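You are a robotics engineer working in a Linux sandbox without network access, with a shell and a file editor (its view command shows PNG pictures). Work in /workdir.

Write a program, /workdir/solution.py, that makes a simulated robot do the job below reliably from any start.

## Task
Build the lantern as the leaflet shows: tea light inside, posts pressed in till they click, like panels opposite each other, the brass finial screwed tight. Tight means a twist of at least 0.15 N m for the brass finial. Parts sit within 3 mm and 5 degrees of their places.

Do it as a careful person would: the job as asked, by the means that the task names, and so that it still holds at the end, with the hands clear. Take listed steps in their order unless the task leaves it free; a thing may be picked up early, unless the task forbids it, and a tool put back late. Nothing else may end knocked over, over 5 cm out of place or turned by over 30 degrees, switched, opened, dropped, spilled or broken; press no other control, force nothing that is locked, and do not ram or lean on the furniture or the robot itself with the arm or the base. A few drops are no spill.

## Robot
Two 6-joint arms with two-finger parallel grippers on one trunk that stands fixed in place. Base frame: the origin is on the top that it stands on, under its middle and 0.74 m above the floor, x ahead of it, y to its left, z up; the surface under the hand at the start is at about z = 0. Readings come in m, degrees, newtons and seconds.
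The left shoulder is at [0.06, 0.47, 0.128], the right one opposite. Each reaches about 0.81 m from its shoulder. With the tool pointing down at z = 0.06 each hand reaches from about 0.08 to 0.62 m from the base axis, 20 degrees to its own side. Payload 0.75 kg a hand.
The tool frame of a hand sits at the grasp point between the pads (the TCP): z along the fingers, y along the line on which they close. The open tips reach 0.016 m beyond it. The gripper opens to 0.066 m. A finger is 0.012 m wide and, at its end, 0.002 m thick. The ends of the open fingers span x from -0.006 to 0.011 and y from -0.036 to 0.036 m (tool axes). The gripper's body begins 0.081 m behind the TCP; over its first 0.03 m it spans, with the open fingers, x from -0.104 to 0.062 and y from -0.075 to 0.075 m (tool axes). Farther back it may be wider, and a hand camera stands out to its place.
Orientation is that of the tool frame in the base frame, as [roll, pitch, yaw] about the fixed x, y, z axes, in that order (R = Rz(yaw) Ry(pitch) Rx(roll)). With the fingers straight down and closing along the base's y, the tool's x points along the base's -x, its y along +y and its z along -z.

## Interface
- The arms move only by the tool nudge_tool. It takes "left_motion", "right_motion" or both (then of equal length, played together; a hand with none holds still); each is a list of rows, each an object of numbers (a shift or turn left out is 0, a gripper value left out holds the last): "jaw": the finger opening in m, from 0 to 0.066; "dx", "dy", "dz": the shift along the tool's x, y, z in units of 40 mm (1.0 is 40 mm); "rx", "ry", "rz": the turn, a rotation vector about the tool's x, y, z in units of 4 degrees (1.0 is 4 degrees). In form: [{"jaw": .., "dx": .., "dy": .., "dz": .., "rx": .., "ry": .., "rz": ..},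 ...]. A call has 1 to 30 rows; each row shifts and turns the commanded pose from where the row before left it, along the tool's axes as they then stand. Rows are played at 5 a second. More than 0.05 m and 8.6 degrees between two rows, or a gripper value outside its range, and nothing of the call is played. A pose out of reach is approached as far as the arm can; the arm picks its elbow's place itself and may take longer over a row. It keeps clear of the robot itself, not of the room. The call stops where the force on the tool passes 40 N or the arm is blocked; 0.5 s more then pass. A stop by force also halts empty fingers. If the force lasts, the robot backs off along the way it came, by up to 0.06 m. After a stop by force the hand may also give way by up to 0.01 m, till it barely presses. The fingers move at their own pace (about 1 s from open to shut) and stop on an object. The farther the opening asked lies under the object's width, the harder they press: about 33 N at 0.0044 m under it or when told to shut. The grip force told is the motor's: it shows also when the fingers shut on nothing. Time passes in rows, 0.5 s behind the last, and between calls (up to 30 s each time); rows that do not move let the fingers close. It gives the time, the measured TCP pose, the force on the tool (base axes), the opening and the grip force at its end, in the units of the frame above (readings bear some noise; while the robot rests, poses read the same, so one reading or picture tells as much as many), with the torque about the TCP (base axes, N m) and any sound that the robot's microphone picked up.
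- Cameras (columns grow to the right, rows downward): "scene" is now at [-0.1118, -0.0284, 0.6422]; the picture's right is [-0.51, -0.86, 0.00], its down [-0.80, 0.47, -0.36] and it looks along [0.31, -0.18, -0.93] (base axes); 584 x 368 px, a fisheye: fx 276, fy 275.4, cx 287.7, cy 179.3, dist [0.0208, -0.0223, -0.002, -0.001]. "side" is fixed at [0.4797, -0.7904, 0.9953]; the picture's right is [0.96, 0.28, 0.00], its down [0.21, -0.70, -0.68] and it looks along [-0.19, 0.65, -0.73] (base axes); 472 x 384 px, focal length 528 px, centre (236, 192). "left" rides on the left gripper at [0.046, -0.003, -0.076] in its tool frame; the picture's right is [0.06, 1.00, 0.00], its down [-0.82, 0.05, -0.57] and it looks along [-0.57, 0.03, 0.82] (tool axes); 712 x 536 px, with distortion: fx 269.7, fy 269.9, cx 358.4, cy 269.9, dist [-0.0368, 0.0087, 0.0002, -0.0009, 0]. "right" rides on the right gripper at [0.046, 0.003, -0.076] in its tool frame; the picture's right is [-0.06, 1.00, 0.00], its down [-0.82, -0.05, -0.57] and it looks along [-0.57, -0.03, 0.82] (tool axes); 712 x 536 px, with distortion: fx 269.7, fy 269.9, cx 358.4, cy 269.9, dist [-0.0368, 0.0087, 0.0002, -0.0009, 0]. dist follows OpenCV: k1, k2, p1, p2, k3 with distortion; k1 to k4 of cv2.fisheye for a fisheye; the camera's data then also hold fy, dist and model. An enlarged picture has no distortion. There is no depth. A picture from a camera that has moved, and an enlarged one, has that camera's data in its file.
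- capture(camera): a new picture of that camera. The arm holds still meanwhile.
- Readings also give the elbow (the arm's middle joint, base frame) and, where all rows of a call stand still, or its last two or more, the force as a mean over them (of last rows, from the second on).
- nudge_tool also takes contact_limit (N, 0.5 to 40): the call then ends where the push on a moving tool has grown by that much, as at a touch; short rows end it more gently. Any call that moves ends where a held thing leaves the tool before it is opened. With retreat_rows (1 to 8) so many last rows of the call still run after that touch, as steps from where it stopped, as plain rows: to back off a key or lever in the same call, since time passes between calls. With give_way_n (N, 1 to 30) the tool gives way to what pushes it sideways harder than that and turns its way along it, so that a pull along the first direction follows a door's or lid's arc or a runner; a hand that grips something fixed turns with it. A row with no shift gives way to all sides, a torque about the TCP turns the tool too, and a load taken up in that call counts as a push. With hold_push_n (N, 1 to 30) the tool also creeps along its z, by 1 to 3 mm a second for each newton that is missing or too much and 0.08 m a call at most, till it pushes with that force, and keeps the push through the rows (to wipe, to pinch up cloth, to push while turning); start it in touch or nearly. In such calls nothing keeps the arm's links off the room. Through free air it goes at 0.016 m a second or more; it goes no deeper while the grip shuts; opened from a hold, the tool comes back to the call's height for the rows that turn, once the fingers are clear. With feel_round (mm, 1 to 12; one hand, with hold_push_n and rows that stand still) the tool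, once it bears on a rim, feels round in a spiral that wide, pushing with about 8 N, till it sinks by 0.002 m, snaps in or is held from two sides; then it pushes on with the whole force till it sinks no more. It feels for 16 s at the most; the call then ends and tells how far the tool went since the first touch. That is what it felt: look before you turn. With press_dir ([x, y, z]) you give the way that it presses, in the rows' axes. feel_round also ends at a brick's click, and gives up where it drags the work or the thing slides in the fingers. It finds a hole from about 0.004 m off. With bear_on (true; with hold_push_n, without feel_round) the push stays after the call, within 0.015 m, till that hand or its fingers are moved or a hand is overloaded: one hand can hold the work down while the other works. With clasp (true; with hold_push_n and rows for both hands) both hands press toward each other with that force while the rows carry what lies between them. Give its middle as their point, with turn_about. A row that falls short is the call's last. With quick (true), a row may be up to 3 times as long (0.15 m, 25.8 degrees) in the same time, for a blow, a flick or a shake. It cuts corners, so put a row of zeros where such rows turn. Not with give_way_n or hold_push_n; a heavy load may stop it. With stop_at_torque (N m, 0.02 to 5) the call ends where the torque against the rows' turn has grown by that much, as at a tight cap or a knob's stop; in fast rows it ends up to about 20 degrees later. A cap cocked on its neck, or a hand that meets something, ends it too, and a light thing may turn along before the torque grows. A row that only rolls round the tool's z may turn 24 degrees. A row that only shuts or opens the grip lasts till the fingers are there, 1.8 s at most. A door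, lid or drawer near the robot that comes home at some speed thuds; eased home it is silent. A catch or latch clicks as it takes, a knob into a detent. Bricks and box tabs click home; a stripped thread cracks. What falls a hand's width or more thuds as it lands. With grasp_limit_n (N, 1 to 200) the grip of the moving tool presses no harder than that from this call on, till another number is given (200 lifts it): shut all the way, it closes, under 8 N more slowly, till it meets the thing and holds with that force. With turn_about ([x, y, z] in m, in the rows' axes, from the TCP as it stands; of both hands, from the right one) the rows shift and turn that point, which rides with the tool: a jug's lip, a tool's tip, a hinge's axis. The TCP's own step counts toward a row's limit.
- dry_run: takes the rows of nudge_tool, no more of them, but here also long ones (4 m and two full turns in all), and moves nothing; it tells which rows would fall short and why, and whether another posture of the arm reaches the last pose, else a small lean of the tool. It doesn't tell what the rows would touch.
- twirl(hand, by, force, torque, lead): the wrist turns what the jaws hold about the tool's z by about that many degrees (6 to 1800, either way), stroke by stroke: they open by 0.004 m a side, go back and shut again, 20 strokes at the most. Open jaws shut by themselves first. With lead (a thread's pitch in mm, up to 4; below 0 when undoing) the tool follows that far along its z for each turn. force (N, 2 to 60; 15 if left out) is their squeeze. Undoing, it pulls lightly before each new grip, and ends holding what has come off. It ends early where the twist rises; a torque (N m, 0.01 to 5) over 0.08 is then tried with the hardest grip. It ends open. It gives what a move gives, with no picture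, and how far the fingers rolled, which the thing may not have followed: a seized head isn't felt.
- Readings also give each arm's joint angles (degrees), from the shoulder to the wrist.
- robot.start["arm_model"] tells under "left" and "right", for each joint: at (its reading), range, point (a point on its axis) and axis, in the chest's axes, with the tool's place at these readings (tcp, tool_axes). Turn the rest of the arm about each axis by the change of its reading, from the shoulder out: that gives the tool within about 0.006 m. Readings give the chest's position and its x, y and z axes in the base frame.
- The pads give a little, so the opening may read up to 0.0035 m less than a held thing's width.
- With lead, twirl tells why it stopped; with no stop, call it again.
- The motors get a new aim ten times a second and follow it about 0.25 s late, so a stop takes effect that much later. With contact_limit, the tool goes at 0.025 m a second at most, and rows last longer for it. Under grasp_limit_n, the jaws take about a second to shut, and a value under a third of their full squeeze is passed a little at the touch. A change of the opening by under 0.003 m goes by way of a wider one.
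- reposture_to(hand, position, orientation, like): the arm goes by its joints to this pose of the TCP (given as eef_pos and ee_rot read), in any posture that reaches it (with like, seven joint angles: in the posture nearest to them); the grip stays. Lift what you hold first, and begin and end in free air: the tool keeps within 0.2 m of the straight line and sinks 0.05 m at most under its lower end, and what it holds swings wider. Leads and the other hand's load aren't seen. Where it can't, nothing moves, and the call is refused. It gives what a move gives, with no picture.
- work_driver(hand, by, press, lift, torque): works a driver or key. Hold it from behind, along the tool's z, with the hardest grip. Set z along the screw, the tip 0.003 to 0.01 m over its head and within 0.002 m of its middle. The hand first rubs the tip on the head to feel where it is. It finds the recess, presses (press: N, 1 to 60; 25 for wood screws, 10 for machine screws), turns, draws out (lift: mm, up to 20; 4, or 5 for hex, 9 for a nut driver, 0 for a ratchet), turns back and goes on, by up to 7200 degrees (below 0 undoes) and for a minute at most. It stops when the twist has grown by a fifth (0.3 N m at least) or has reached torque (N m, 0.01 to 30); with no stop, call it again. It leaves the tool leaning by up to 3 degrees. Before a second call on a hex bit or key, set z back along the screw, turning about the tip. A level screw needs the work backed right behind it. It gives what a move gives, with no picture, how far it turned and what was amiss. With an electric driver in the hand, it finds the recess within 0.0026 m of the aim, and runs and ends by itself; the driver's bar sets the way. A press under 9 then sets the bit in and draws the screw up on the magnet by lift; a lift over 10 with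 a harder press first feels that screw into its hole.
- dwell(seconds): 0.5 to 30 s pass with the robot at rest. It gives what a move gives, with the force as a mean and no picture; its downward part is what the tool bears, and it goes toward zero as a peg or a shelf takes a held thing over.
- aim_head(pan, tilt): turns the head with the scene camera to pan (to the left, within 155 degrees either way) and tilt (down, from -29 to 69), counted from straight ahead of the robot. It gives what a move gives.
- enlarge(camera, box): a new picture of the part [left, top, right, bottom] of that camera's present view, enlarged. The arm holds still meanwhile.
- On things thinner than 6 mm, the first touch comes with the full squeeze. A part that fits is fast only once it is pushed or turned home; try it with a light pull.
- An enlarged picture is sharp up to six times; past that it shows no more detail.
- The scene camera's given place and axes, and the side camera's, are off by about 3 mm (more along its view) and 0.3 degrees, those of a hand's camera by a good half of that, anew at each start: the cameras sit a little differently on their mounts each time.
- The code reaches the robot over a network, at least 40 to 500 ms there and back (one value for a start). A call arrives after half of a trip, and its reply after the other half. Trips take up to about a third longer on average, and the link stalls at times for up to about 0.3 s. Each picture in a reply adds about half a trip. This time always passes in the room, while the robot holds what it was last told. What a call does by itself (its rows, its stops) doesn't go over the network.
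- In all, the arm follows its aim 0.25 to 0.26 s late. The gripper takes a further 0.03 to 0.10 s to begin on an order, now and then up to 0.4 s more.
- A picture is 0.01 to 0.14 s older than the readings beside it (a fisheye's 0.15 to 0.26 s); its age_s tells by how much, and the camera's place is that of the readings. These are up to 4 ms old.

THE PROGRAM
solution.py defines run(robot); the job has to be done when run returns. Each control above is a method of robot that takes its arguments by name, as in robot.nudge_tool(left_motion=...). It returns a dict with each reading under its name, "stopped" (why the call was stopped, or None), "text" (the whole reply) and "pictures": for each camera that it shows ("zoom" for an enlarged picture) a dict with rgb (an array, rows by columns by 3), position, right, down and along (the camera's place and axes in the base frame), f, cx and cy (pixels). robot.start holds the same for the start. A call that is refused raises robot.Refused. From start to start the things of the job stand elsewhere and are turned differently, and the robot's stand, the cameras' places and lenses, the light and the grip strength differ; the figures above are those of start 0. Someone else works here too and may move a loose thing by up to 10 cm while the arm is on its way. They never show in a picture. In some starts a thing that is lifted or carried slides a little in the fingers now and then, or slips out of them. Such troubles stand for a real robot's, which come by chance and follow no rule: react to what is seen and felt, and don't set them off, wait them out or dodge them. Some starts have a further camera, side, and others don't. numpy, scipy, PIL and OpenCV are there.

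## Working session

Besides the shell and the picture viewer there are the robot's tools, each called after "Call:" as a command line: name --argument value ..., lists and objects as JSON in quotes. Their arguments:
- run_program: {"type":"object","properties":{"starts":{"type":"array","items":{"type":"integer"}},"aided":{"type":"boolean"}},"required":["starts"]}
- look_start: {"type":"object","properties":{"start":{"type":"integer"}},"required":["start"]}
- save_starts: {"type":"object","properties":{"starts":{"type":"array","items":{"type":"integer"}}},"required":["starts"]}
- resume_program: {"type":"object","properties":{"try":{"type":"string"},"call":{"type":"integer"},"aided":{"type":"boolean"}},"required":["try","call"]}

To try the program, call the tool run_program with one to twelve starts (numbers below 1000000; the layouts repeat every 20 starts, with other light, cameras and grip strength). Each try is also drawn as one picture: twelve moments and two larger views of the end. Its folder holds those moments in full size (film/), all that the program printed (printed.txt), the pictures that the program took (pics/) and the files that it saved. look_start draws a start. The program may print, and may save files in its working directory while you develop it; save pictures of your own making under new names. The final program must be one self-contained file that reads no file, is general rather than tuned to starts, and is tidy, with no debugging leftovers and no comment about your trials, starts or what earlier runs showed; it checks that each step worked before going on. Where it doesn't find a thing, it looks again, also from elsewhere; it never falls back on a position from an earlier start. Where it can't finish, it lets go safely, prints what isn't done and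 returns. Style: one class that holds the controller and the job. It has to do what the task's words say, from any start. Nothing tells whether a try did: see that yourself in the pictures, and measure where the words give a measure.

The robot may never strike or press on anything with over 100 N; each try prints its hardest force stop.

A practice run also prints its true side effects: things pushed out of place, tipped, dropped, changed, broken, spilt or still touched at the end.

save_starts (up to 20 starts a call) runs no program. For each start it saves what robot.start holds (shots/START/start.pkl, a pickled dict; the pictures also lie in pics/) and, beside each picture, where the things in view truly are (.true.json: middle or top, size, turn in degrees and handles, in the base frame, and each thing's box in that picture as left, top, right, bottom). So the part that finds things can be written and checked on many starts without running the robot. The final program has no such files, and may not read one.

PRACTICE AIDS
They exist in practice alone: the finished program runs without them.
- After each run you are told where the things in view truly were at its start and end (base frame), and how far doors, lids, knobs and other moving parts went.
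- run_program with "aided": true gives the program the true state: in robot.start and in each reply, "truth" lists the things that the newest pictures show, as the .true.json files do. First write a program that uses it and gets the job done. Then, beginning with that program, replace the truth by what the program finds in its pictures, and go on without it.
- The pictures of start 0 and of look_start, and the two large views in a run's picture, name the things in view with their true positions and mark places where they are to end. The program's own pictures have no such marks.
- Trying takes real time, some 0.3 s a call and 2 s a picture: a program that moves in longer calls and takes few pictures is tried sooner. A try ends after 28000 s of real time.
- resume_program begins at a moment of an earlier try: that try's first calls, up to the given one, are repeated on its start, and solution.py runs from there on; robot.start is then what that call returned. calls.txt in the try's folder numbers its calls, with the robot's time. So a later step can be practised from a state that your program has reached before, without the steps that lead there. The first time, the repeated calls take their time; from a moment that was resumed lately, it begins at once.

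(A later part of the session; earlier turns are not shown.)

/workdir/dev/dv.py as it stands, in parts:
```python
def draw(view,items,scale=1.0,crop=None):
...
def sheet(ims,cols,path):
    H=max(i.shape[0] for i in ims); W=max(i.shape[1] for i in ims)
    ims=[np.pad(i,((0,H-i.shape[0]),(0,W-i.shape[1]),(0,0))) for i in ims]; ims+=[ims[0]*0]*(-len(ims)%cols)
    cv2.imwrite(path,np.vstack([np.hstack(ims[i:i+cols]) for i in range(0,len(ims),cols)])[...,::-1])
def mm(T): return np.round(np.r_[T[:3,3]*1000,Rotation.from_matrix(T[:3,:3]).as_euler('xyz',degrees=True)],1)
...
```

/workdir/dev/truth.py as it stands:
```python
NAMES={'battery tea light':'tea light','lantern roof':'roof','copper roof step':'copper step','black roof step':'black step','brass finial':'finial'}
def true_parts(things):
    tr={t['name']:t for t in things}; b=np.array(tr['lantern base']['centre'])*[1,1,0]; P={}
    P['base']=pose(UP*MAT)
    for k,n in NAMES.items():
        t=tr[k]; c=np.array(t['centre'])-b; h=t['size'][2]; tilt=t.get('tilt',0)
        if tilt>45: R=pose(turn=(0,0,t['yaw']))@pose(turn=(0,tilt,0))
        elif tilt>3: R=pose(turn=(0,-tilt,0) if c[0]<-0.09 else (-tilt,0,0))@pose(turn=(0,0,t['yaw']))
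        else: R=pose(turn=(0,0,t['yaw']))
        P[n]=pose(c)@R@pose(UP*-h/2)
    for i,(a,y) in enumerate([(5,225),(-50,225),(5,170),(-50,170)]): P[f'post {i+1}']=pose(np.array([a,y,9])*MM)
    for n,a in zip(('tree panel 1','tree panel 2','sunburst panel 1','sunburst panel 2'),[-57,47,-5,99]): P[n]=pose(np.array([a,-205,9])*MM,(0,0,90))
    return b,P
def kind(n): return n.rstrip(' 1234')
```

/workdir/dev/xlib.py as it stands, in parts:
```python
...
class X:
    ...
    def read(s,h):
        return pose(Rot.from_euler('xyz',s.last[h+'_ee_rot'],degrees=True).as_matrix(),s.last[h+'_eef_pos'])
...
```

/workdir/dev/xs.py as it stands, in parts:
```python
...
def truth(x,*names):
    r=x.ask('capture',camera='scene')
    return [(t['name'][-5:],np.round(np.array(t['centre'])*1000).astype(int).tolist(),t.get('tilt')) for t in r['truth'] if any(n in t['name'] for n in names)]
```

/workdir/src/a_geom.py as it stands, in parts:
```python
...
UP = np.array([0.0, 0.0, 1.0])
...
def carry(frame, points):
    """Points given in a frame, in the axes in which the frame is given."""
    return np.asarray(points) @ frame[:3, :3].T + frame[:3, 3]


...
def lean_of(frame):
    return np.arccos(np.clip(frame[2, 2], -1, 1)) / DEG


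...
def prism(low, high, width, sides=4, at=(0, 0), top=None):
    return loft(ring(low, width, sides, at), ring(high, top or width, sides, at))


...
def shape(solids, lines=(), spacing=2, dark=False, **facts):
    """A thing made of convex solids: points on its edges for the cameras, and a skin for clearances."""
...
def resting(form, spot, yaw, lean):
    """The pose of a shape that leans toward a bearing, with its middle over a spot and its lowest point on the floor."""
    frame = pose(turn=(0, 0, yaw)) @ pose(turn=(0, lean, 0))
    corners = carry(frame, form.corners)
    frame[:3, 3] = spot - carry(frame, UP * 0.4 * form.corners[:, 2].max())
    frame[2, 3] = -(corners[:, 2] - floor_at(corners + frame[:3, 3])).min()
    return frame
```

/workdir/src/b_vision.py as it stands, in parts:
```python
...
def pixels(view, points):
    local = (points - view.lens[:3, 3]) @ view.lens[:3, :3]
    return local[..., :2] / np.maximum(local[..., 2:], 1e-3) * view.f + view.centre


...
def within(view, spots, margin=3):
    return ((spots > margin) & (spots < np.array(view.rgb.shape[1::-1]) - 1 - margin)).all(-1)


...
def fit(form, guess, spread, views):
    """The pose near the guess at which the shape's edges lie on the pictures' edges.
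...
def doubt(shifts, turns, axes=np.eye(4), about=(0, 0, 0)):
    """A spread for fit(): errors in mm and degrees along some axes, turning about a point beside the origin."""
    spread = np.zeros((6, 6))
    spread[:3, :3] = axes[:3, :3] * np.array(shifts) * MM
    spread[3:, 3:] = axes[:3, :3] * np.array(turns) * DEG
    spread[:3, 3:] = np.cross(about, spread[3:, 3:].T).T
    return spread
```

Call:
run_program --starts '[100,101,103,105,106,107,109,110,113,115,116,119]' --aided true

```text
start 100: the program ran to its end; ended at 83 s after 31 calls; force stops 0; side effects: none; picture: runs/029_start100/film.png
truly, at the start (base frame, m): battery tea light middle [0.275, 0.234, 0.029], turned -39.0 degrees; copper tree panel middle [0.208, -0.25, 0.061], turned -90.0 degrees; gold sunburst panel middle [0.26, -0.25, 0.061], turned -90.0 degrees; copper tree panel middle [0.312, -0.25, 0.061], turned -90.0 degrees; gold sunburst panel middle [0.364, -0.25, 0.061], turned -90.0 degrees; lantern roof middle [0.402, 0.165, 0.038], turned -179.0 degrees; copper roof step middle [0.434, -0.092, 0.015], turned -108.0 degrees; black roof step middle [0.403, -0.208, 0.015], turned -126.0 degrees; grooved post middle [0.215, 0.125, 0.071], turned -90.0 degrees; grooved post middle [0.27, 0.125, 0.071], turned -90.0 degrees; grooved post middle [0.215, 0.18, 0.071], turned -90.0 degrees; grooved post middle [0.27, 0.18, 0.071], turned -90.0 degrees; brass finial middle [0.139, -0.083, 0.018], turned -174.0 degrees; lantern project board middle [0.315, -0.045, 0.015], turned -90.0 degrees; lantern base middle [0.265, -0.045, 0.02], turned -90.0 degrees; lantern leaflet middle [0.579, -0.036, 0.133], turned -90.0 degrees
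truly, at the end (base frame, m): battery tea light middle [0.275, 0.234, 0.029], turned -39.0 degrees; copper tree panel middle [0.208, -0.25, 0.061], turned -90.0 degrees; gold sunburst panel middle [0.26, -0.25, 0.061], turned -90.0 degrees; copper tree panel middle [0.312, -0.25, 0.061], turned -90.0 degrees; gold sunburst panel middle [0.364, -0.25, 0.061], turned -90.0 degrees; lantern roof middle [0.402, 0.165, 0.038], turned -179.0 degrees; copper roof step middle [0.434, -0.092, 0.015], turned -108.0 degrees; black roof step middle [0.403, -0.208, 0.015], turned -126.0 degrees; grooved post middle [0.215, 0.125, 0.071], turned -90.0 degrees; grooved post middle [0.27, 0.125, 0.071], turned -90.0 degrees; grooved post middle [0.215, 0.18, 0.071], turned -90.0 degrees; grooved post middle [0.27, 0.18, 0.071], turned -90.0 degrees; brass finial middle [0.139, -0.083, 0.018], turned -174.0 degrees; lantern base middle [0.265, -0.045, 0.02], turned -90.0 degrees; lantern project board middle [0.315, -0.045, 0.015], turned -90.0 degrees; red t-shirt middle [0.4, 0.379, 0.039]
real 188

start 101: the program ran to its end; ended at 69 s after 30 calls; force stops 0; side effects: none; picture: runs/029_start101/film.png
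truly, at the start (base frame, m): battery tea light middle [0.31, -0.112, 0.029], turned -65.0 degrees; copper tree panel middle [0.158, -0.2, 0.061], turned -90.0 degrees; gold sunburst panel middle [0.21, -0.2, 0.061], turned -90.0 degrees; copper tree panel middle [0.262, -0.2, 0.061], turned -90.0 degrees; gold sunburst panel middle [0.314, -0.2, 0.061], turned -90.0 degrees; lantern roof middle [0.347, 0.245, 0.038], turned -85.0 degrees; copper roof step middle [0.384, 0.053, 0.015], turned -44.0 degrees; black roof step middle [0.255, 0.137, 0.015], turned 15.0 degrees; grooved post middle [0.165, 0.175, 0.071], turned -90.0 degrees; grooved post middle [0.22, 0.175, 0.071], turned -90.0 degrees; grooved post middle [0.165, 0.23, 0.071], turned -90.0 degrees; grooved post middle [0.22, 0.23, 0.071], turned -90.0 degrees; brass finial middle [0.31, 0.11, 0.027], turned 3.0 degrees; lantern project board middle [0.265, 0.005, 0.015], turned -90.0 degrees; lantern leaflet middle [0.53, 0.018, 0.133], turned -90.0 degrees; lantern base middle [0.215, 0.005, 0.02], turned -90.0 degrees
truly, at the end (base frame, m): battery tea light middle [0.31, -0.112, 0.029], turned -65.0 degrees; copper tree panel middle [0.158, -0.2, 0.061], turned -90.0 degrees; gold sunburst panel middle [0.21, -0.2, 0.061], turned -90.0 degrees; copper tree panel middle [0.262, -0.2, 0.061], turned -90.0 degrees; gold sunburst panel middle [0.314, -0.2, 0.061], turned -90.0 degrees; lantern roof middle [0.347, 0.245, 0.038], turned -85.0 degrees; copper roof step middle [0.384, 0.053, 0.015], turned -44.0 degrees; black roof step middle [0.255, 0.137, 0.015], turned 15.0 degrees; grooved post middle [0.165, 0.175, 0.071], turned -90.0 degrees; grooved post middle [0.22, 0.175, 0.071], turned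 -90.0 degrees; grooved post middle [0.165, 0.23, 0.071], turned -90.0 degrees; grooved post middle [0.22, 0.23, 0.071], turned -90.0 degrees; brass finial middle [0.31, 0.11, 0.027], turned 3.0 degrees; lantern base middle [0.215, 0.005, 0.02], turned -90.0 degrees; lantern project board middle [0.265, 0.005, 0.015], turned -90.0 degrees; lantern leaflet middle [0.53, 0.018, 0.133], turned -90.0 degrees
real 144

start 103: the program ran to its end; ended at 73 s after 31 calls; force stops 0; side effects: none; picture: runs/029_start103/film.png
truly, at the start (base frame, m): battery tea light middle [0.416, -0.076, 0.029], turned 41.0 degrees; copper tree panel middle [0.208, -0.25, 0.061], turned -90.0 degrees; gold sunburst panel middle [0.26, -0.25, 0.061], turned -90.0 degrees; copper tree panel middle [0.312, -0.25, 0.061], turned -90.0 degrees; gold sunburst panel middle [0.364, -0.25, 0.061], turned -90.0 degrees; lantern roof middle [0.376, 0.122, 0.038], turned 8.0 degrees; copper roof step middle [0.388, 0.0, 0.015], turned -118.0 degrees; black roof step middle [0.401, -0.242, 0.015], turned -169.0 degrees; grooved post middle [0.215, 0.125, 0.071], turned -90.0 degrees; grooved post middle [0.27, 0.125, 0.071], turned -90.0 degrees; grooved post middle [0.215, 0.18, 0.071], turned -90.0 degrees; grooved post middle [0.27, 0.18, 0.071], turned -90.0 degrees; brass finial middle [0.398, -0.332, 0.027], turned -35.0 degrees; lantern base middle [0.265, -0.045, 0.02], turned -90.0 degrees; lantern project board middle [0.315, -0.045, 0.015], turned -90.0 degrees; lantern leaflet middle [0.575, -0.045, 0.133], turned -90.0 degrees
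truly, at the end (base frame, m): battery tea light middle [0.416, -0.076, 0.029], turned 41.0 degrees; copper tree panel middle [0.208, -0.25, 0.061], turned -90.0 degrees; gold sunburst panel middle [0.26, -0.25, 0.061], turned -90.0 degrees; copper tree panel middle [0.312, -0.25, 0.061], turned -90.0 degrees; gold sunburst panel middle [0.364, -0.25, 0.061], turned -90.0 degrees; lantern roof middle [0.376, 0.122, 0.038], turned 8.0 degrees; copper roof step middle [0.388, 0.0, 0.015], turned -118.0 degrees; black roof step middle [0.401, -0.242, 0.015], turned -169.0 degrees; grooved post middle [0.215, 0.125, 0.071], turned -90.0 degrees; grooved post middle [0.27, 0.125, 0.071], turned -90.0 degrees; grooved post middle [0.215, 0.18, 0.071], turned -90.0 degrees; grooved post middle [0.27, 0.18, 0.071], turned -90.0 degrees; brass finial middle [0.398, -0.332, 0.027], turned -35.0 degrees; blue t-shirt middle [0.409, -0.459, 0.038]; grey shirt tray middle [0.405, -0.465, 0.025], turned -90.0 degrees; red t-shirt middle [0.4, 0.379, 0.039]
real 154

start 105: the program ran to its end; ended at 83 s after 31 calls; force stops 0; side effects: none; picture: runs/029_start105/film.png
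truly, at the start (base frame, m): battery tea light middle [0.179, 0.159, 0.029], turned -71.0 degrees; copper tree panel middle [0.158, -0.15, 0.061], turned -90.0 degrees; gold sunburst panel middle [0.21, -0.15, 0.061], turned -90.0 degrees; copper tree panel middle [0.262, -0.15, 0.061], turned -90.0 degrees; gold sunburst panel middle [0.314, -0.15, 0.061], turned -90.0 degrees; lantern roof middle [0.337, 0.277, 0.038], turned -87.0 degrees; copper roof step middle [0.346, -0.062, 0.015], turned 165.0 degrees; black roof step middle [0.394, 0.006, 0.015], turned 160.0 degrees; grooved post middle [0.165, 0.225, 0.071], turned -90.0 degrees; grooved post middle [0.22, 0.225, 0.071], turned -90.0 degrees; grooved post middle [0.165, 0.28, 0.071], turned -90.0 degrees; grooved post middle [0.22, 0.28, 0.071], turned -90.0 degrees; brass finial middle [0.205, -0.234, 0.027], turned -147.0 degrees; lantern leaflet middle [0.525, 0.055, 0.133], turned -90.0 degrees; lantern project board middle [0.265, 0.055, 0.015], turned -90.0 degrees; lantern base middle [0.215, 0.055, 0.02], turned -90.0 degrees
truly, at the end (base frame, m): battery tea light middle [0.179, 0.159, 0.029], turned -71.0 degrees; copper tree panel middle [0.158, -0.15, 0.061], turned -90.0 degrees; gold sunburst panel middle [0.21, -0.15, 0.061], turned -90.0 degrees; copper tree panel middle [0.262, -0.15, 0.061], turned -90.0 degrees; gold sunburst panel middle [0.314, -0.15, 0.061], turned -90.0 degrees; lantern roof middle [0.337, 0.277, 0.038], turned -87.0 degrees; copper roof step middle [0.346, -0.062, 0.015], turned 165.0 degrees; black roof step middle [0.394, 0.006, 0.015], turned 160.0 degrees; grooved post middle [0.165, 0.225, 0.071], turned -90.0 degrees; grooved post middle [0.22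, 0.225, 0.071], turned -90.0 degrees; grooved post middle [0.165, 0.28, 0.071], turned -90.0 degrees; grooved post middle [0.22, 0.28, 0.071], turned -90.0 degrees; brass finial middle [0.205, -0.234, 0.027], turned -147.0 degrees; blue t-shirt middle [0.359, -0.359, 0.038]; red t-shirt middle [0.35, 0.479, 0.039]; grey shirt tray middle [0.355, -0.365, 0.025], turned -90.0 degrees
real 186

start 106: the program ran to its end; ended at 86 s after 31 calls; force stops 0; side effects: none; picture: runs/029_start106/film.png
truly, at the start (base frame, m): battery tea light middle [0.15, -0.075, 0.025], turned -85.0 degrees; copper tree panel middle [0.208, -0.2, 0.061], turned -90.0 degrees; gold sunburst panel middle [0.26, -0.2, 0.061], turned -90.0 degrees; copper tree panel middle [0.312, -0.2, 0.061], turned -90.0 degrees; gold sunburst panel middle [0.364, -0.2, 0.061], turned -90.0 degrees; lantern roof middle [0.382, 0.193, 0.038], turned 17.0 degrees; copper roof step middle [0.432, -0.041, 0.015], turned -100.0 degrees; black roof step middle [0.251, -0.111, 0.015], turned -102.0 degrees; grooved post middle [0.215, 0.175, 0.071], turned -90.0 degrees; grooved post middle [0.27, 0.175, 0.071], turned -90.0 degrees; grooved post middle [0.215, 0.23, 0.071], turned -90.0 degrees; grooved post middle [0.27, 0.23, 0.071], turned -90.0 degrees; brass finial middle [0.444, -0.244, 0.027], turned -99.0 degrees; lantern base middle [0.265, 0.005, 0.02], turned -90.0 degrees; lantern project board middle [0.315, 0.005, 0.015], turned -90.0 degrees; lantern leaflet middle [0.575, 0.005, 0.133], turned -90.0 degrees
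truly, at the end (base frame, m): battery tea light middle [0.15, -0.075, 0.025], turned -85.0 degrees; copper tree panel middle [0.208, -0.2, 0.061], turned -90.0 degrees; gold sunburst panel middle [0.26, -0.2, 0.061], turned -90.0 degrees; copper tree panel middle [0.312, -0.2, 0.061], turned -90.0 degrees; gold sunburst panel middle [0.364, -0.2, 0.061], turned -90.0 degrees; lantern roof middle [0.382, 0.193, 0.038], turned 17.0 degrees; copper roof step middle [0.432, -0.041, 0.015], turned -100.0 degrees; black roof step middle [0.251, -0.111, 0.015], turned -102.0 degrees; grooved post middle [0.215, 0.175, 0.071], turned -90.0 degrees; grooved post middle [0.27, 0.175, 0.071], turned -90.0 degrees; grooved post middle [0.215, 0.23, 0.071], turned -90.0 degrees; grooved post middle [0.27, 0.23, 0.071], turned -90.0 degrees; brass finial middle [0.444, -0.244, 0.027], turned -99.0 degrees; blue t-shirt middle [0.409, -0.41, 0.038]; grey shirt tray middle [0.405, -0.415, 0.025], turned -90.0 degrees; red t-shirt middle [0.4, 0.429, 0.039]
real 167

start 107: the program ran to its end; ended at 78 s after 31 calls; force stops 0; side effects: none; picture: runs/029_start107/film.png
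truly, at the start (base frame, m): battery tea light middle [0.336, 0.116, 0.029], turned -64.0 degrees; copper tree panel middle [0.258, -0.2, 0.061], turned -90.0 degrees; gold sunburst panel middle [0.31, -0.2, 0.061], turned -90.0 degrees; copper tree panel middle [0.362, -0.2, 0.061], turned -90.0 degrees; gold sunburst panel middle [0.414, -0.2, 0.061], turned -90.0 degrees; lantern roof middle [0.437, 0.227, 0.038], turned -87.0 degrees; copper roof step middle [0.2, -0.097, 0.012], turned -68.0 degrees; black roof step middle [0.235, 0.107, 0.015], turned 38.0 degrees; grooved post middle [0.265, 0.175, 0.071], turned -90.0 degrees; grooved post middle [0.32, 0.175, 0.071], turned -90.0 degrees; grooved post middle [0.265, 0.23, 0.071], turned -90.0 degrees; grooved post middle [0.32, 0.23, 0.071], turned -90.0 degrees; brass finial middle [0.177, -0.157, 0.009], turned 98.0 degrees; lantern base middle [0.315, 0.005, 0.02], turned -90.0 degrees; lantern project board middle [0.365, 0.005, 0.015], turned -90.0 degrees; blue t-shirt middle [0.459, -0.409, 0.038]
truly, at the end (base frame, m): battery tea light middle [0.336, 0.116, 0.029], turned -64.0 degrees; copper tree panel middle [0.258, -0.2, 0.061], turned -90.0 degrees; gold sunburst panel middle [0.31, -0.2, 0.061], turned -90.0 degrees; copper tree panel middle [0.362, -0.2, 0.061], turned -90.0 degrees; gold sunburst panel middle [0.414, -0.2, 0.061], turned -90.0 degrees; lantern roof middle [0.437, 0.227, 0.038], turned -87.0 degrees; copper roof step middle [0.2, -0.097, 0.012], turned -68.0 degrees; black roof step middle [0.235, 0.107, 0.015], turned 38.0 degrees; grooved post middle [0.265, 0.175, 0.071], turned -90.0 degrees; grooved post middle [0.32, 0.175, 0.071], turned -90.0 degrees;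 grooved post middle [0.265, 0.23, 0.071], turned -90.0 degrees; grooved post middle [0.32, 0.23, 0.071], turned -90.0 degrees; brass finial middle [0.177, -0.157, 0.009], turned 98.0 degrees; lantern base middle [0.315, 0.005, 0.02], turned -90.0 degrees; lantern project board middle [0.365, 0.005, 0.015], turned -90.0 degrees; red t-shirt middle [0.45, 0.429, 0.039]
real 160

start 109: the program ran to its end; ended at 70 s after 31 calls; force stops 0; side effects: none; picture: runs/029_start109/film.png
truly, at the start (base frame, m): battery tea light middle [0.149, -0.069, 0.025], turned -149.0 degrees; copper tree panel middle [0.208, -0.15, 0.061], turned -90.0 degrees; gold sunburst panel middle [0.26, -0.15, 0.061], turned -90.0 degrees; copper tree panel middle [0.312, -0.15, 0.061], turned -90.0 degrees; gold sunburst panel middle [0.364, -0.15, 0.061], turned -90.0 degrees; lantern roof middle [0.37, 0.252, 0.038], turned -1.0 degrees; copper roof step middle [0.438, 0.062, 0.015], turned -1.0 degrees; black roof step middle [0.203, 0.334, 0.015], turned 51.0 degrees; grooved post middle [0.215, 0.225, 0.071], turned -90.0 degrees; grooved post middle [0.27, 0.225, 0.071], turned -90.0 degrees; grooved post middle [0.215, 0.28, 0.071], turned -90.0 degrees; grooved post middle [0.27, 0.28, 0.071], turned -90.0 degrees; brass finial middle [0.451, -0.191, 0.027], turned 152.0 degrees; lantern base middle [0.265, 0.055, 0.02], turned -90.0 degrees; lantern project board middle [0.315, 0.055, 0.015], turned -90.0 degrees; blue t-shirt middle [0.409, -0.36, 0.038]
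truly, at the end (base frame, m): battery tea light middle [0.149, -0.069, 0.025], turned -149.0 degrees; copper tree panel middle [0.208, -0.15, 0.061], turned -90.0 degrees; gold sunburst panel middle [0.26, -0.15, 0.061], turned -90.0 degrees; copper tree panel middle [0.312, -0.15, 0.061], turned -90.0 degrees; gold sunburst panel middle [0.364, -0.15, 0.061], turned -90.0 degrees; lantern roof middle [0.37, 0.252, 0.038], turned -1.0 degrees; copper roof step middle [0.438, 0.062, 0.015], turned -1.0 degrees; black roof step middle [0.203, 0.334, 0.015], turned 51.0 degrees; grooved post middle [0.215, 0.225, 0.071], turned -90.0 degrees; grooved post middle [0.27, 0.225, 0.071], turned -90.0 degrees; grooved post middle [0.215, 0.28, 0.071], turned -90.0 degrees; grooved post middle [0.27, 0.28, 0.071], turned -90.0 degrees; brass finial middle [0.451, -0.191, 0.027], turned 152.0 degrees; blue t-shirt middle [0.409, -0.36, 0.038]; grey shirt tray middle [0.405, -0.365, 0.025], turned -90.0 degrees; red t-shirt middle [0.4, 0.479, 0.039]
real 166

start 110: the program ran to its end; ended at 74 s after 31 calls; force stops 0; side effects: none; picture: runs/029_start110/film.png
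truly, at the start (base frame, m): battery tea light middle [0.148, -0.052, 0.024], turned -45.0 degrees; copper tree panel middle [0.208, -0.2, 0.061], turned -90.0 degrees; gold sunburst panel middle [0.26, -0.2, 0.061], turned -90.0 degrees; copper tree panel middle [0.312, -0.2, 0.061], turned -90.0 degrees; gold sunburst panel middle [0.364, -0.2, 0.061], turned -90.0 degrees; lantern roof middle [0.183, 0.325, 0.035], turned 95.0 degrees; copper roof step middle [0.43, 0.011, 0.015], turned -18.0 degrees; black roof step middle [0.242, 0.108, 0.015], turned 177.0 degrees; grooved post middle [0.215, 0.175, 0.071], turned -90.0 degrees; grooved post middle [0.27, 0.175, 0.071], turned -90.0 degrees; grooved post middle [0.215, 0.23, 0.071], turned -90.0 degrees; grooved post middle [0.27, 0.23, 0.071], turned -90.0 degrees; brass finial middle [0.392, -0.067, 0.027], turned -72.0 degrees; lantern base middle [0.265, 0.005, 0.02], turned -90.0 degrees; lantern project board middle [0.315, 0.005, 0.015], turned -90.0 degrees; lantern leaflet middle [0.575, 0.005, 0.133], turned -90.0 degrees
truly, at the end (base frame, m): battery tea light middle [0.148, -0.052, 0.024], turned -45.0 degrees; copper tree panel middle [0.208, -0.2, 0.061], turned -90.0 degrees; gold sunburst panel middle [0.26, -0.2, 0.061], turned -90.0 degrees; copper tree panel middle [0.312, -0.2, 0.061], turned -90.0 degrees; gold sunburst panel middle [0.364, -0.2, 0.061], turned -90.0 degrees; lantern roof middle [0.183, 0.325, 0.035], turned 95.0 degrees; copper roof step middle [0.43, 0.011, 0.015], turned -18.0 degrees; black roof step middle [0.242, 0.108, 0.015], turned 177.0 degrees; grooved post middle [0.215, 0.175, 0.071], turned -90.0 degrees; grooved post middle [0.27, 0.175, 0.071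], turned -90.0 degrees; grooved post middle [0.215, 0.23, 0.071], turned -90.0 degrees; grooved post middle [0.27, 0.23, 0.071], turned -90.0 degrees; brass finial middle [0.392, -0.067, 0.027], turned -72.0 degrees; lantern project board middle [0.315, 0.005, 0.015], turned -90.0 degrees; lantern leaflet middle [0.575, 0.005, 0.133], turned -90.0 degrees; lantern base middle [0.265, 0.005, 0.02], turned -90.0 degrees
real 177

start 113: the program ran to its end; ended at 71 s after 31 calls; force stops 0; side effects: none; picture: runs/029_start113/film.png
truly, at the start (base frame, m): battery tea light middle [0.176, -0.099, 0.029], turned -177.0 degrees; copper tree panel middle [0.208, -0.2, 0.061], turned -90.0 degrees; gold sunburst panel middle [0.26, -0.2, 0.061], turned -90.0 degrees; copper tree panel middle [0.312, -0.2, 0.061], turned -90.0 degrees; gold sunburst panel middle [0.364, -0.2, 0.061], turned -90.0 degrees; lantern roof middle [0.387, 0.227, 0.038], turned -87.0 degrees; copper roof step middle [0.409, 0.117, 0.015], turned 0.0 degrees; black roof step middle [0.153, -0.01, 0.012], turned -51.0 degrees; grooved post middle [0.215, 0.175, 0.071], turned -90.0 degrees; grooved post middle [0.27, 0.175, 0.071], turned -90.0 degrees; grooved post middle [0.215, 0.23, 0.071], turned -90.0 degrees; grooved post middle [0.27, 0.23, 0.071], turned -90.0 degrees; brass finial middle [0.34, -0.117, 0.027], turned 87.0 degrees; lantern base middle [0.265, 0.005, 0.02], turned -90.0 degrees; lantern project board middle [0.315, 0.005, 0.015], turned -90.0 degrees; lantern leaflet middle [0.575, 0.005, 0.133], turned -90.0 degrees
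truly, at the end (base frame, m): battery tea light middle [0.176, -0.099, 0.029], turned -177.0 degrees; copper tree panel middle [0.208, -0.2, 0.061], turned -90.0 degrees; gold sunburst panel middle [0.26, -0.2, 0.061], turned -90.0 degrees; copper tree panel middle [0.312, -0.2, 0.061], turned -90.0 degrees; gold sunburst panel middle [0.364, -0.2, 0.061], turned -90.0 degrees; lantern roof middle [0.387, 0.227, 0.038], turned -87.0 degrees; copper roof step middle [0.409, 0.117, 0.015], turned 0.0 degrees; black roof step middle [0.153, -0.01, 0.012], turned -51.0 degrees; grooved post middle [0.215, 0.175, 0.071], turned -90.0 degrees; grooved post middle [0.27, 0.175, 0.071], turned -90.0 degrees; grooved post middle [0.215, 0.23, 0.071], turned -90.0 degrees; grooved post middle [0.27, 0.23, 0.071], turned -90.0 degrees; brass finial middle [0.34, -0.117, 0.027], turned 87.0 degrees; lantern project board middle [0.315, 0.005, 0.015], turned -90.0 degrees; lantern base middle [0.265, 0.005, 0.02], turned -90.0 degrees; lantern leaflet middle [0.575, 0.005, 0.133], turned -90.0 degrees
real 170

start 115: the program ran to its end; ended at 65 s after 30 calls; force stops 0; side effects: none; picture: runs/029_start115/film.png
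truly, at the start (base frame, m): battery tea light middle [0.161, 0.231, 0.02], turned -85.0 degrees; copper tree panel middle [0.258, -0.2, 0.061], turned -90.0 degrees; gold sunburst panel middle [0.31, -0.2, 0.061], turned -90.0 degrees; copper tree panel middle [0.362, -0.2, 0.061], turned -90.0 degrees; gold sunburst panel middle [0.414, -0.2, 0.061], turned -90.0 degrees; lantern roof middle [0.437, 0.227, 0.038], turned -87.0 degrees; copper roof step middle [0.478, 0.007, 0.015], turned 151.0 degrees; black roof step middle [0.34, 0.269, 0.015], turned -170.0 degrees; grooved post middle [0.265, 0.175, 0.071], turned -90.0 degrees; grooved post middle [0.32, 0.175, 0.071], turned -90.0 degrees; grooved post middle [0.265, 0.23, 0.071], turned -90.0 degrees; grooved post middle [0.32, 0.23, 0.071], turned -90.0 degrees; brass finial middle [0.238, 0.12, 0.027], turned 160.0 degrees; lantern base middle [0.315, 0.005, 0.02], turned -90.0 degrees; lantern project board middle [0.365, 0.005, 0.015], turned -90.0 degrees; lantern leaflet middle [0.625, 0.005, 0.133], turned -90.0 degrees
truly, at the end (base frame, m): battery tea light middle [0.161, 0.231, 0.02], turned -85.0 degrees; copper tree panel middle [0.258, -0.2, 0.061], turned -90.0 degrees; gold sunburst panel middle [0.31, -0.2, 0.061], turned -90.0 degrees; copper tree panel middle [0.362, -0.2, 0.061], turned -90.0 degrees; gold sunburst panel middle [0.414, -0.2, 0.061], turned -90.0 degrees; lantern roof middle [0.437, 0.227, 0.038], turned -87.0 degrees; copper roof step middle [0.478, 0.007, 0.015], turned 151.0 degrees; black roof step middle [0.34, 0.269, 0.015], turned -170.0 degrees; grooved post middle [0.265, 0.175, 0.071], turned -90.0 degrees; grooved post middle [0.32, 0.175, 0.071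], turned -90.0 degrees; grooved post middle [0.265, 0.23, 0.071], turned -90.0 degrees; grooved post middle [0.32, 0.23, 0.071], turned -90.0 degrees; brass finial middle [0.238, 0.12, 0.027], turned 160.0 degrees; lantern base middle [0.315, 0.005, 0.02], turned -90.0 degrees; lantern project board middle [0.365, 0.005, 0.015], turned -90.0 degrees; blue t-shirt middle [0.459, -0.409, 0.038]
real 163

start 116: the program ran to its end; ended at 83 s after 31 calls; force stops 0; side effects: none; picture: runs/029_start116/film.png
truly, at the start (base frame, m): battery tea light middle [0.218, 0.335, 0.029], turned -122.0 degrees; copper tree panel middle [0.158, -0.15, 0.061], turned -90.0 degrees; gold sunburst panel middle [0.21, -0.15, 0.061], turned -90.0 degrees; copper tree panel middle [0.262, -0.15, 0.061], turned -90.0 degrees; gold sunburst panel middle [0.314, -0.15, 0.061], turned -90.0 degrees; lantern roof middle [0.337, 0.277, 0.038], turned -87.0 degrees; copper roof step middle [0.172, -0.051, 0.015], turned -97.0 degrees; black roof step middle [0.393, 0.157, 0.015], turned -22.0 degrees; grooved post middle [0.165, 0.225, 0.071], turned -90.0 degrees; grooved post middle [0.22, 0.225, 0.071], turned -90.0 degrees; grooved post middle [0.165, 0.28, 0.071], turned -90.0 degrees; grooved post middle [0.22, 0.28, 0.071], turned -90.0 degrees; brass finial middle [0.075, 0.021, 0.009], turned 36.0 degrees; lantern project board middle [0.265, 0.055, 0.015], turned -90.0 degrees; lantern base middle [0.215, 0.055, 0.02], turned -90.0 degrees; red t-shirt middle [0.35, 0.479, 0.039]
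truly, at the end (base frame, m): battery tea light middle [0.218, 0.335, 0.029], turned -122.0 degrees; copper tree panel middle [0.158, -0.15, 0.061], turned -90.0 degrees; gold sunburst panel middle [0.21, -0.15, 0.061], turned -90.0 degrees; copper tree panel middle [0.262, -0.15, 0.061], turned -90.0 degrees; gold sunburst panel middle [0.314, -0.15, 0.061], turned -90.0 degrees; lantern roof middle [0.337, 0.277, 0.038], turned -87.0 degrees; copper roof step middle [0.172, -0.051, 0.015], turned -97.0 degrees; black roof step middle [0.393, 0.157, 0.015], turned -22.0 degrees; grooved post middle [0.165, 0.225, 0.071], turned -90.0 degrees; grooved post middle [0.22, 0.225, 0.071], turned -90.0 degrees; grooved post middle [0.165, 0.28, 0.071], turned -90.0 degrees; grooved post middle [0.22, 0.28, 0.071], turned -90.0 degrees; brass finial middle [0.075, 0.021, 0.009], turned 36.0 degrees; lantern base middle [0.215, 0.055, 0.02], turned -90.0 degrees; lantern project board middle [0.265, 0.055, 0.015], turned -90.0 degrees; red t-shirt middle [0.35, 0.479, 0.039]
real 193

start 119: the program ran to its end; ended at 78 s after 31 calls; force stops 0; side effects: none; picture: runs/029_start119/film.png
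truly, at the start (base frame, m): battery tea light middle [0.257, -0.065, 0.029], turned -89.0 degrees; copper tree panel middle [0.208, -0.15, 0.061], turned -90.0 degrees; gold sunburst panel middle [0.26, -0.15, 0.061], turned -90.0 degrees; copper tree panel middle [0.312, -0.15, 0.061], turned -90.0 degrees; gold sunburst panel middle [0.364, -0.15, 0.061], turned -90.0 degrees; lantern roof middle [0.387, 0.277, 0.038], turned -87.0 degrees; copper roof step middle [0.405, 0.108, 0.015], turned -30.0 degrees; black roof step middle [0.405, -0.135, 0.015], turned -100.0 degrees; grooved post middle [0.215, 0.225, 0.071], turned -90.0 degrees; grooved post middle [0.27, 0.225, 0.071], turned -90.0 degrees; grooved post middle [0.215, 0.28, 0.071], turned -90.0 degrees; grooved post middle [0.27, 0.28, 0.071], turned -90.0 degrees; brass finial middle [0.197, -0.221, 0.027], turned 101.0 degrees; lantern base middle [0.265, 0.055, 0.02], turned -90.0 degrees; lantern project board middle [0.315, 0.055, 0.015], turned -90.0 degrees; lantern leaflet middle [0.575, 0.055, 0.133], turned -90.0 degrees
truly, at the end (base frame, m): battery tea light middle [0.257, -0.065, 0.029], turned -89.0 degrees; copper tree panel middle [0.208, -0.15, 0.061], turned -90.0 degrees; gold sunburst panel middle [0.26, -0.15, 0.061], turned -90.0 degrees; copper tree panel middle [0.312, -0.15, 0.061], turned -90.0 degrees; gold sunburst panel middle [0.364, -0.15, 0.061], turned -90.0 degrees; lantern roof middle [0.387, 0.277, 0.038], turned -87.0 degrees; copper roof step middle [0.405, 0.108, 0.015], turned -30.0 degrees; black roof step middle [0.405, -0.135, 0.015], turned -100.0 degrees; grooved post middle [0.215, 0.225, 0.071], turned -90.0 degrees; grooved post middle [0.27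, 0.225, 0.071], turned -90.0 degrees; grooved post middle [0.215, 0.28, 0.071], turned -90.0 degrees; grooved post middle [0.27, 0.28, 0.071], turned -90.0 degrees; brass finial middle [0.197, -0.221, 0.027], turned 101.0 degrees; red t-shirt middle [0.4, 0.479, 0.039]; blue t-shirt middle [0.409, -0.36, 0.038]; white shirt tray middle [0.405, 0.475, 0.025], turned -90.0 degrees
real 189
```

```bash
cd /workdir; grep -l EXC runs/029*/notes.txt; cat > /tmp/v.py <<'E'
import sys,pickle,glob
exec(''.join(open(f'/workdir/src/{n}.py').read() for n in('a_geom','b_vision'))+'\n'+open('/workdir/dev/dv.py').read())
ims=[]
for f in sorted(glob.glob('runs/029*/survey.pkl')):
    views=pickle.load(open(f,'rb'))[0]; print(f,len(views),[int(v.located) for v in views[3:]])
    ims.append(views[0].rgb[130:470])
sheet(ims,3,'/workdir/out/a.png')
E
python3 /tmp/v.py
```

```text
runs/029_start100/survey.pkl 13 [1, 1, 1, 1, 1, 1, 1, 1, 1, 1]
runs/029_start101/survey.pkl 13 [1, 1, 1, 1, 1, 1, 1, 1, 1, 1]
runs/029_start103/survey.pkl 13 [1, 1, 1, 1, 1, 1, 1, 1, 1, 1]
runs/029_start105/survey.pkl 13 [1, 1, 1, 1, 1, 1, 1, 1, 1, 1]
runs/029_start106/survey.pkl 13 [1, 1, 1, 1, 1, 1, 1, 1, 1, 1]
runs/029_start107/survey.pkl 13 [1, 1, 1, 1, 1, 1, 1, 1, 1, 1]
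runs/029_start109/survey.pkl 13 [1, 1, 1, 1, 1, 1, 1, 1, 1, 1]
runs/029_start110/survey.pkl 13 [1, 1, 1, 1, 1, 1, 1, 1, 1, 1]
runs/029_start113/survey.pkl 13 [1, 1, 1, 1, 1, 1, 1, 1, 1, 1]
runs/029_start115/survey.pkl 13 [1, 1, 1, 1, 1, 1, 1, 1, 1, 1]
runs/029_start116/survey.pkl 13 [1, 1, 1, 1, 1, 1, 1, 1, 1, 1]
runs/029_start119/survey.pkl 13 [1, 1, 1, 1, 1, 1, 1, 1, 1, 1]
```

View /workdir/out/a.png

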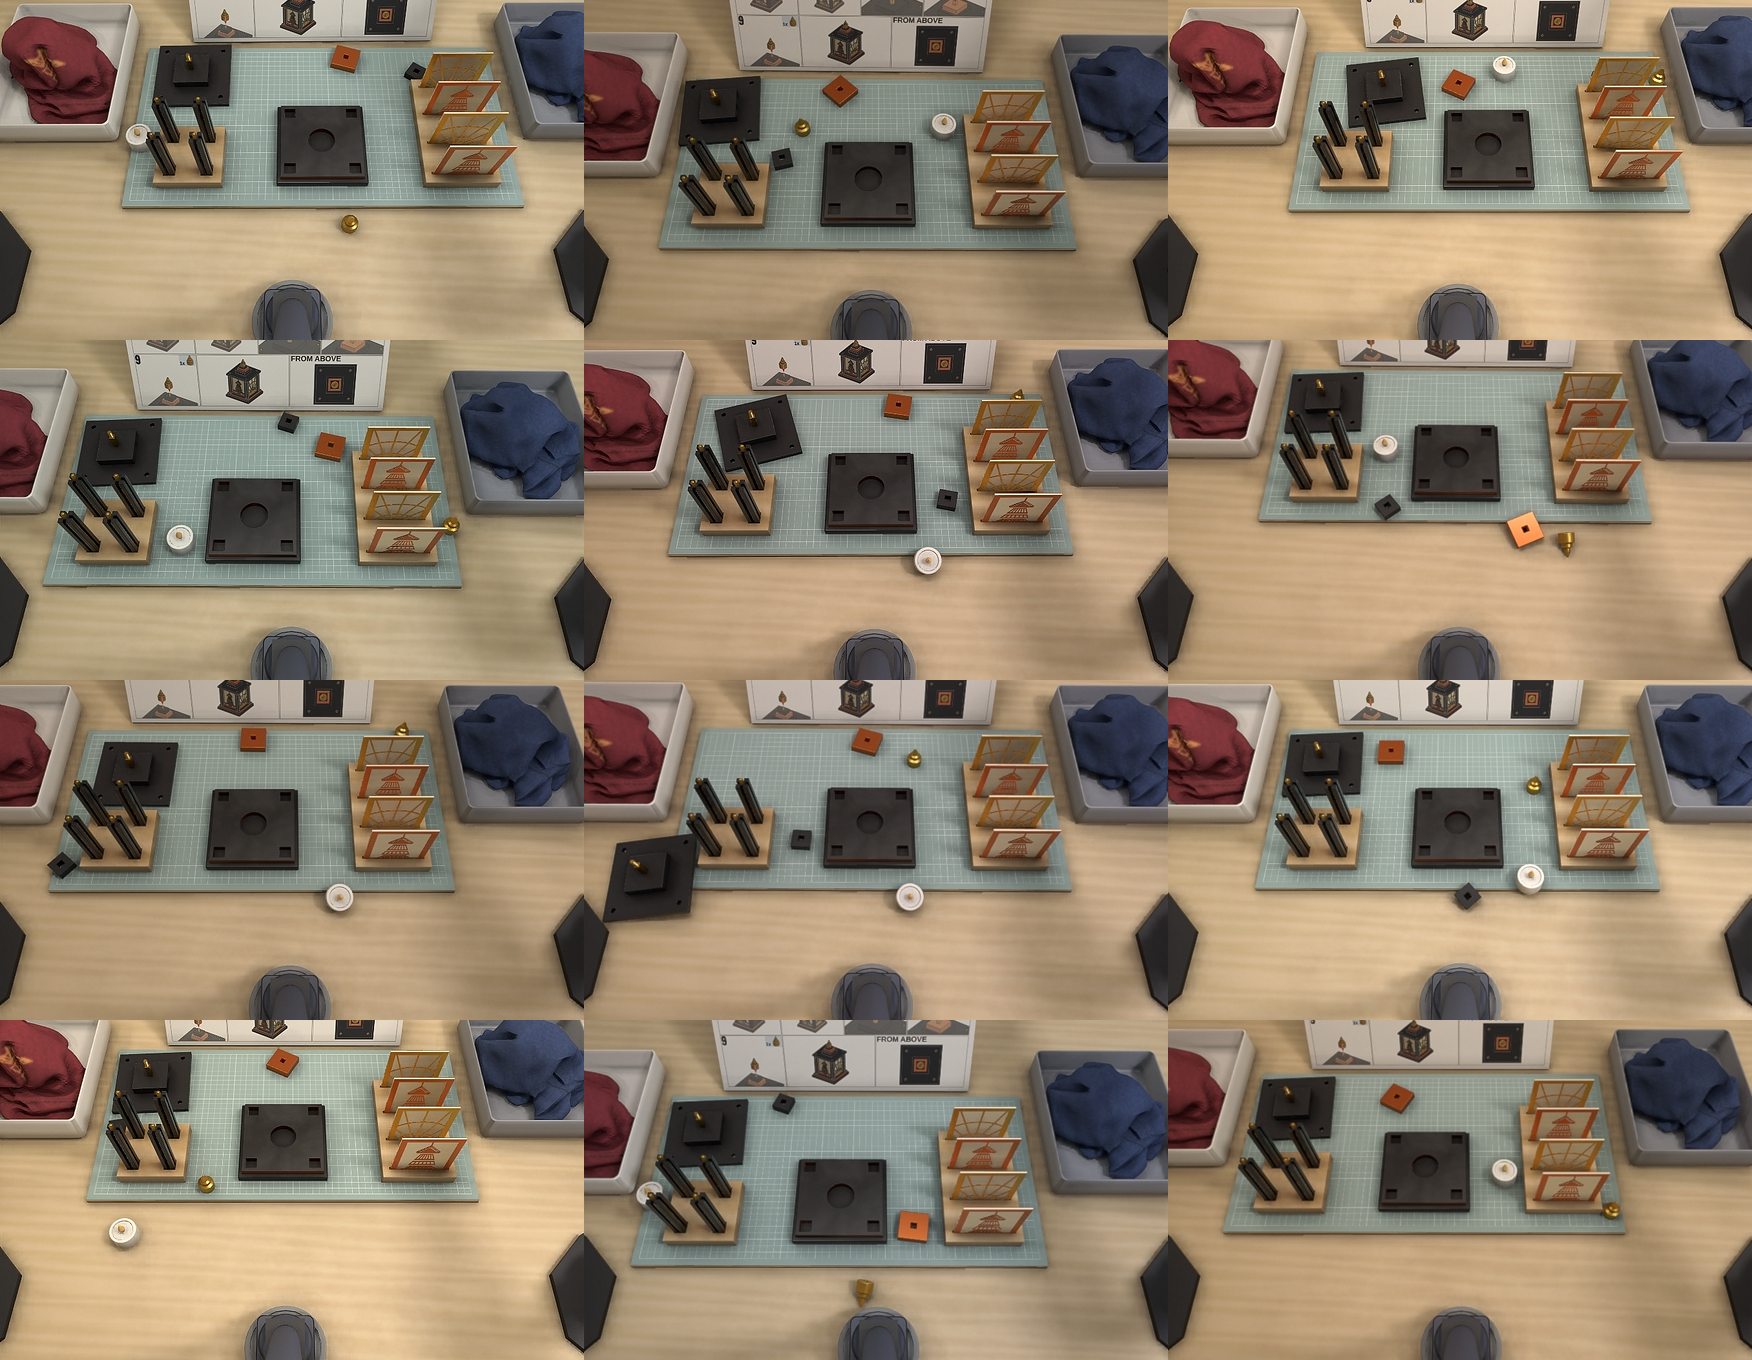

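```bash
cd /workdir; cat > /tmp/pre.py <<'E'
import sys,pickle,glob,time
exec(''.join(open(f).read() for f in sorted(glob.glob('/workdir/src/*.py')))+'\n'+open('/workdir/dev/dv.py').read()+open('/workdir/dev/truth.py').read())
def survey(s):
    d=pickle.load(open(glob.glob(f'/workdir/runs/02[59]_start{s}/survey.pkl')[0],'rb')); return d
STARTS=[100,101,103,105,106,107,109,110,113,115,116,119,48,52,55]
E
cp /tmp/pre.py dev/pre.py
cat > /tmp/v.py <<'E'
exec(open('/workdir/dev/pre.py').read())
ims=[]
for s in STARTS[:12]:
    views,P=survey(s)[:2]; v=views[12]
    c=pixels(v,carry(P['finial'],UP*0.015)).astype(int)
    im=np.pad(v.rgb,((60,60),(60,60),(0,0)))[c[1]+15:c[1]+105,c[0]+15:c[0]+105]
    ims.append(cv2.resize((255*(im/255)**0.7).astype(np.uint8),None,fx=4,fy=4,interpolation=cv2.INTER_CUBIC))
sheet(ims,4,'/workdir/out/a.png')
E
python3 /tmp/v.py; ls runs/025_start55 runs/028_start15 | head -120 | tr '\n' ' '
```

```text
runs/025_start55: calls.txt ck_10.pkl ck_11.pkl ck_12.pkl film film.png fit_005_base.png fit_023_tealight.png fit_030_base.png fit_030_tealight.png fit_045_base.png fit_045_tealight.png fit_057_post2.png fit_064_base.png fit_064_post2.png fit_076_post1.png fit_083_base.png fit_083_post1.png fit_099_base.png fit_099_post1.png fit_116_base.png fit_116_post1.png fit_133_post4.png fit_140_base.png fit_140_post4.png fit_150_base.png fit_150_post4.png fit_162_base.png fit_162_post4.png fit_177_base.png fit_177_post4.png fit_196_base.png fit_196_post4.png log.pkl notes.txt pics printed.txt solution.py survey.pkl  runs/028_start15: calls.txt film film.png fit_005_base.png fit_021_copperstep.png fit_028_copperstep.png fit_028_roof.png fit_042_copperstep.png fit_042_roof.png fit_056_copperstep.png fit_056_roof.png fit_070_copperstep.png fit_070_roof.png fit_089_copperstep.png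 fit_089_roof.png log.pkl notes.txt pics printed.txt solution.py 
```

View /workdir/out/a.png

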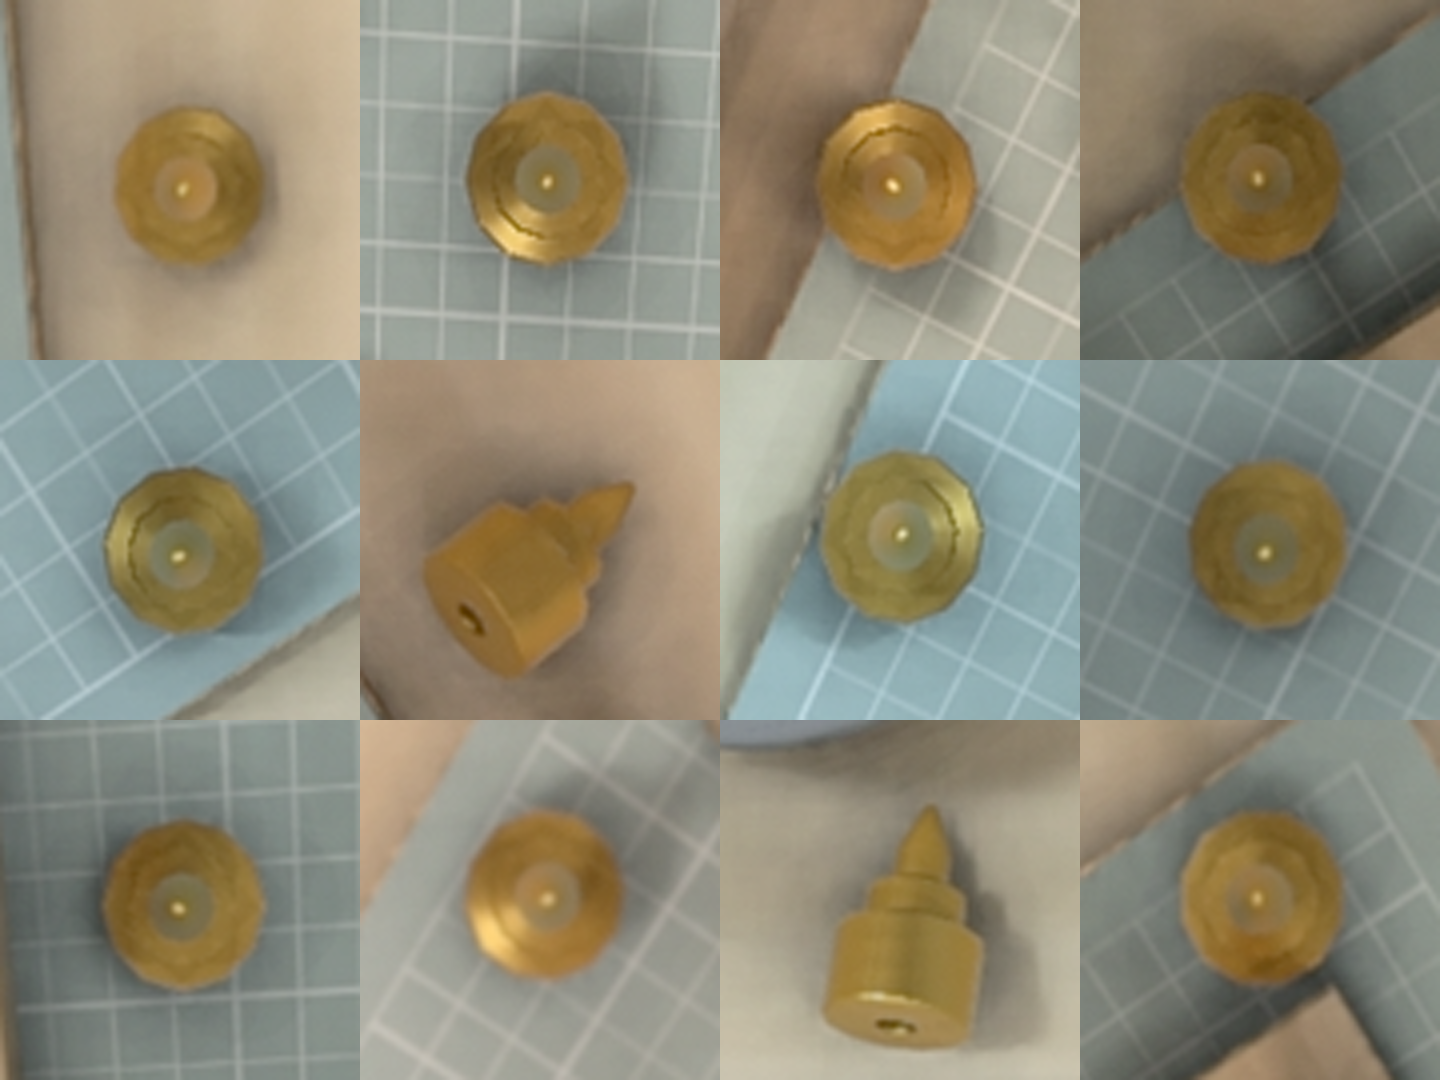

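```bash
cd /workdir; cat > /tmp/v.py <<'E'
exec(open('/workdir/dev/pre.py').read())
def fin(w0=23,h0=14,w1=16,h1=16,w2=14.5,h2=20.5,w3=8,h3=22,w4=8.5,h4=27,w5=1.2):
    return shape([prism(0,h0,w0,12),prism(h0,h1,w0,12,top=w1),prism(h1,h2,w2,12),prism(h2,h3,w2,12,top=w3),prism(h3,h4,w3,12,top=w4),prism(h4,36,w4,12,top=w5)],spacing=1.5)
form=fin(); ims=[]
for s in (107,116):
    d=survey(s); views,P=d[:2]; print([t for t in d[3] if 'finial' in t['name']][0])
    for v in views: v.screens=v.robot
    c=carry(P['finial'],UP*0.018); best=None
    for yaw in range(0,360,20):
        g=resting(form,c,yaw,116.5); r=fit(form,g,doubt((2,2,0.5),(3,3,10),about=g[:3,:3]@UP*0.016),[views[12]])
        if not best or r.match>best.match: best=r
    r=fit(form,best.pose,doubt((1,1,0.5),(3,3,3)),views); print(r.match,best.match,lean_of(r.pose),mm(r.pose),carry(r.pose,UP*0.018),c)
    vs=sorted(views,key=lambda v:-v.f/np.linalg.norm(v.lens[:3,3]-c)*within(v,pixels(v,c)))[:3]
    ims+=[draw(v,[(form,r.pose)],crop=500) for v in vs]
sheet(ims,3,'/workdir/out/a.png')
E
python3 /tmp/v.py
```

```text
{'name': 'brass finial', 'centre': [0.177, -0.157, 0.009], 'size': [0.024, 0.024, 0.036], 'yaw': 98.0, 'tilt': 116, 'foot_top_z': [-0.011, 0.029]}
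0.3134515294521829 0.26139349634008746 115.34017974814356 [-122.1 -161.1   16.4  179.8   64.7    4.3] [-0.14 -0.16  0.01] [-0.14 -0.16  0.01]
{'name': 'brass finial', 'centre': [0.075, 0.021, 0.009], 'size': [0.024, 0.024, 0.036], 'yaw': 36.0, 'tilt': 116, 'foot_top_z': [-0.014, 0.031]}
0.31731661866017297 0.28834382910104134 115.76516286278965 [-124.3  -37.8   16.5 -176.5   64.2   -9.2] [-0.14 -0.03  0.01] [-0.14 -0.03  0.01]
```

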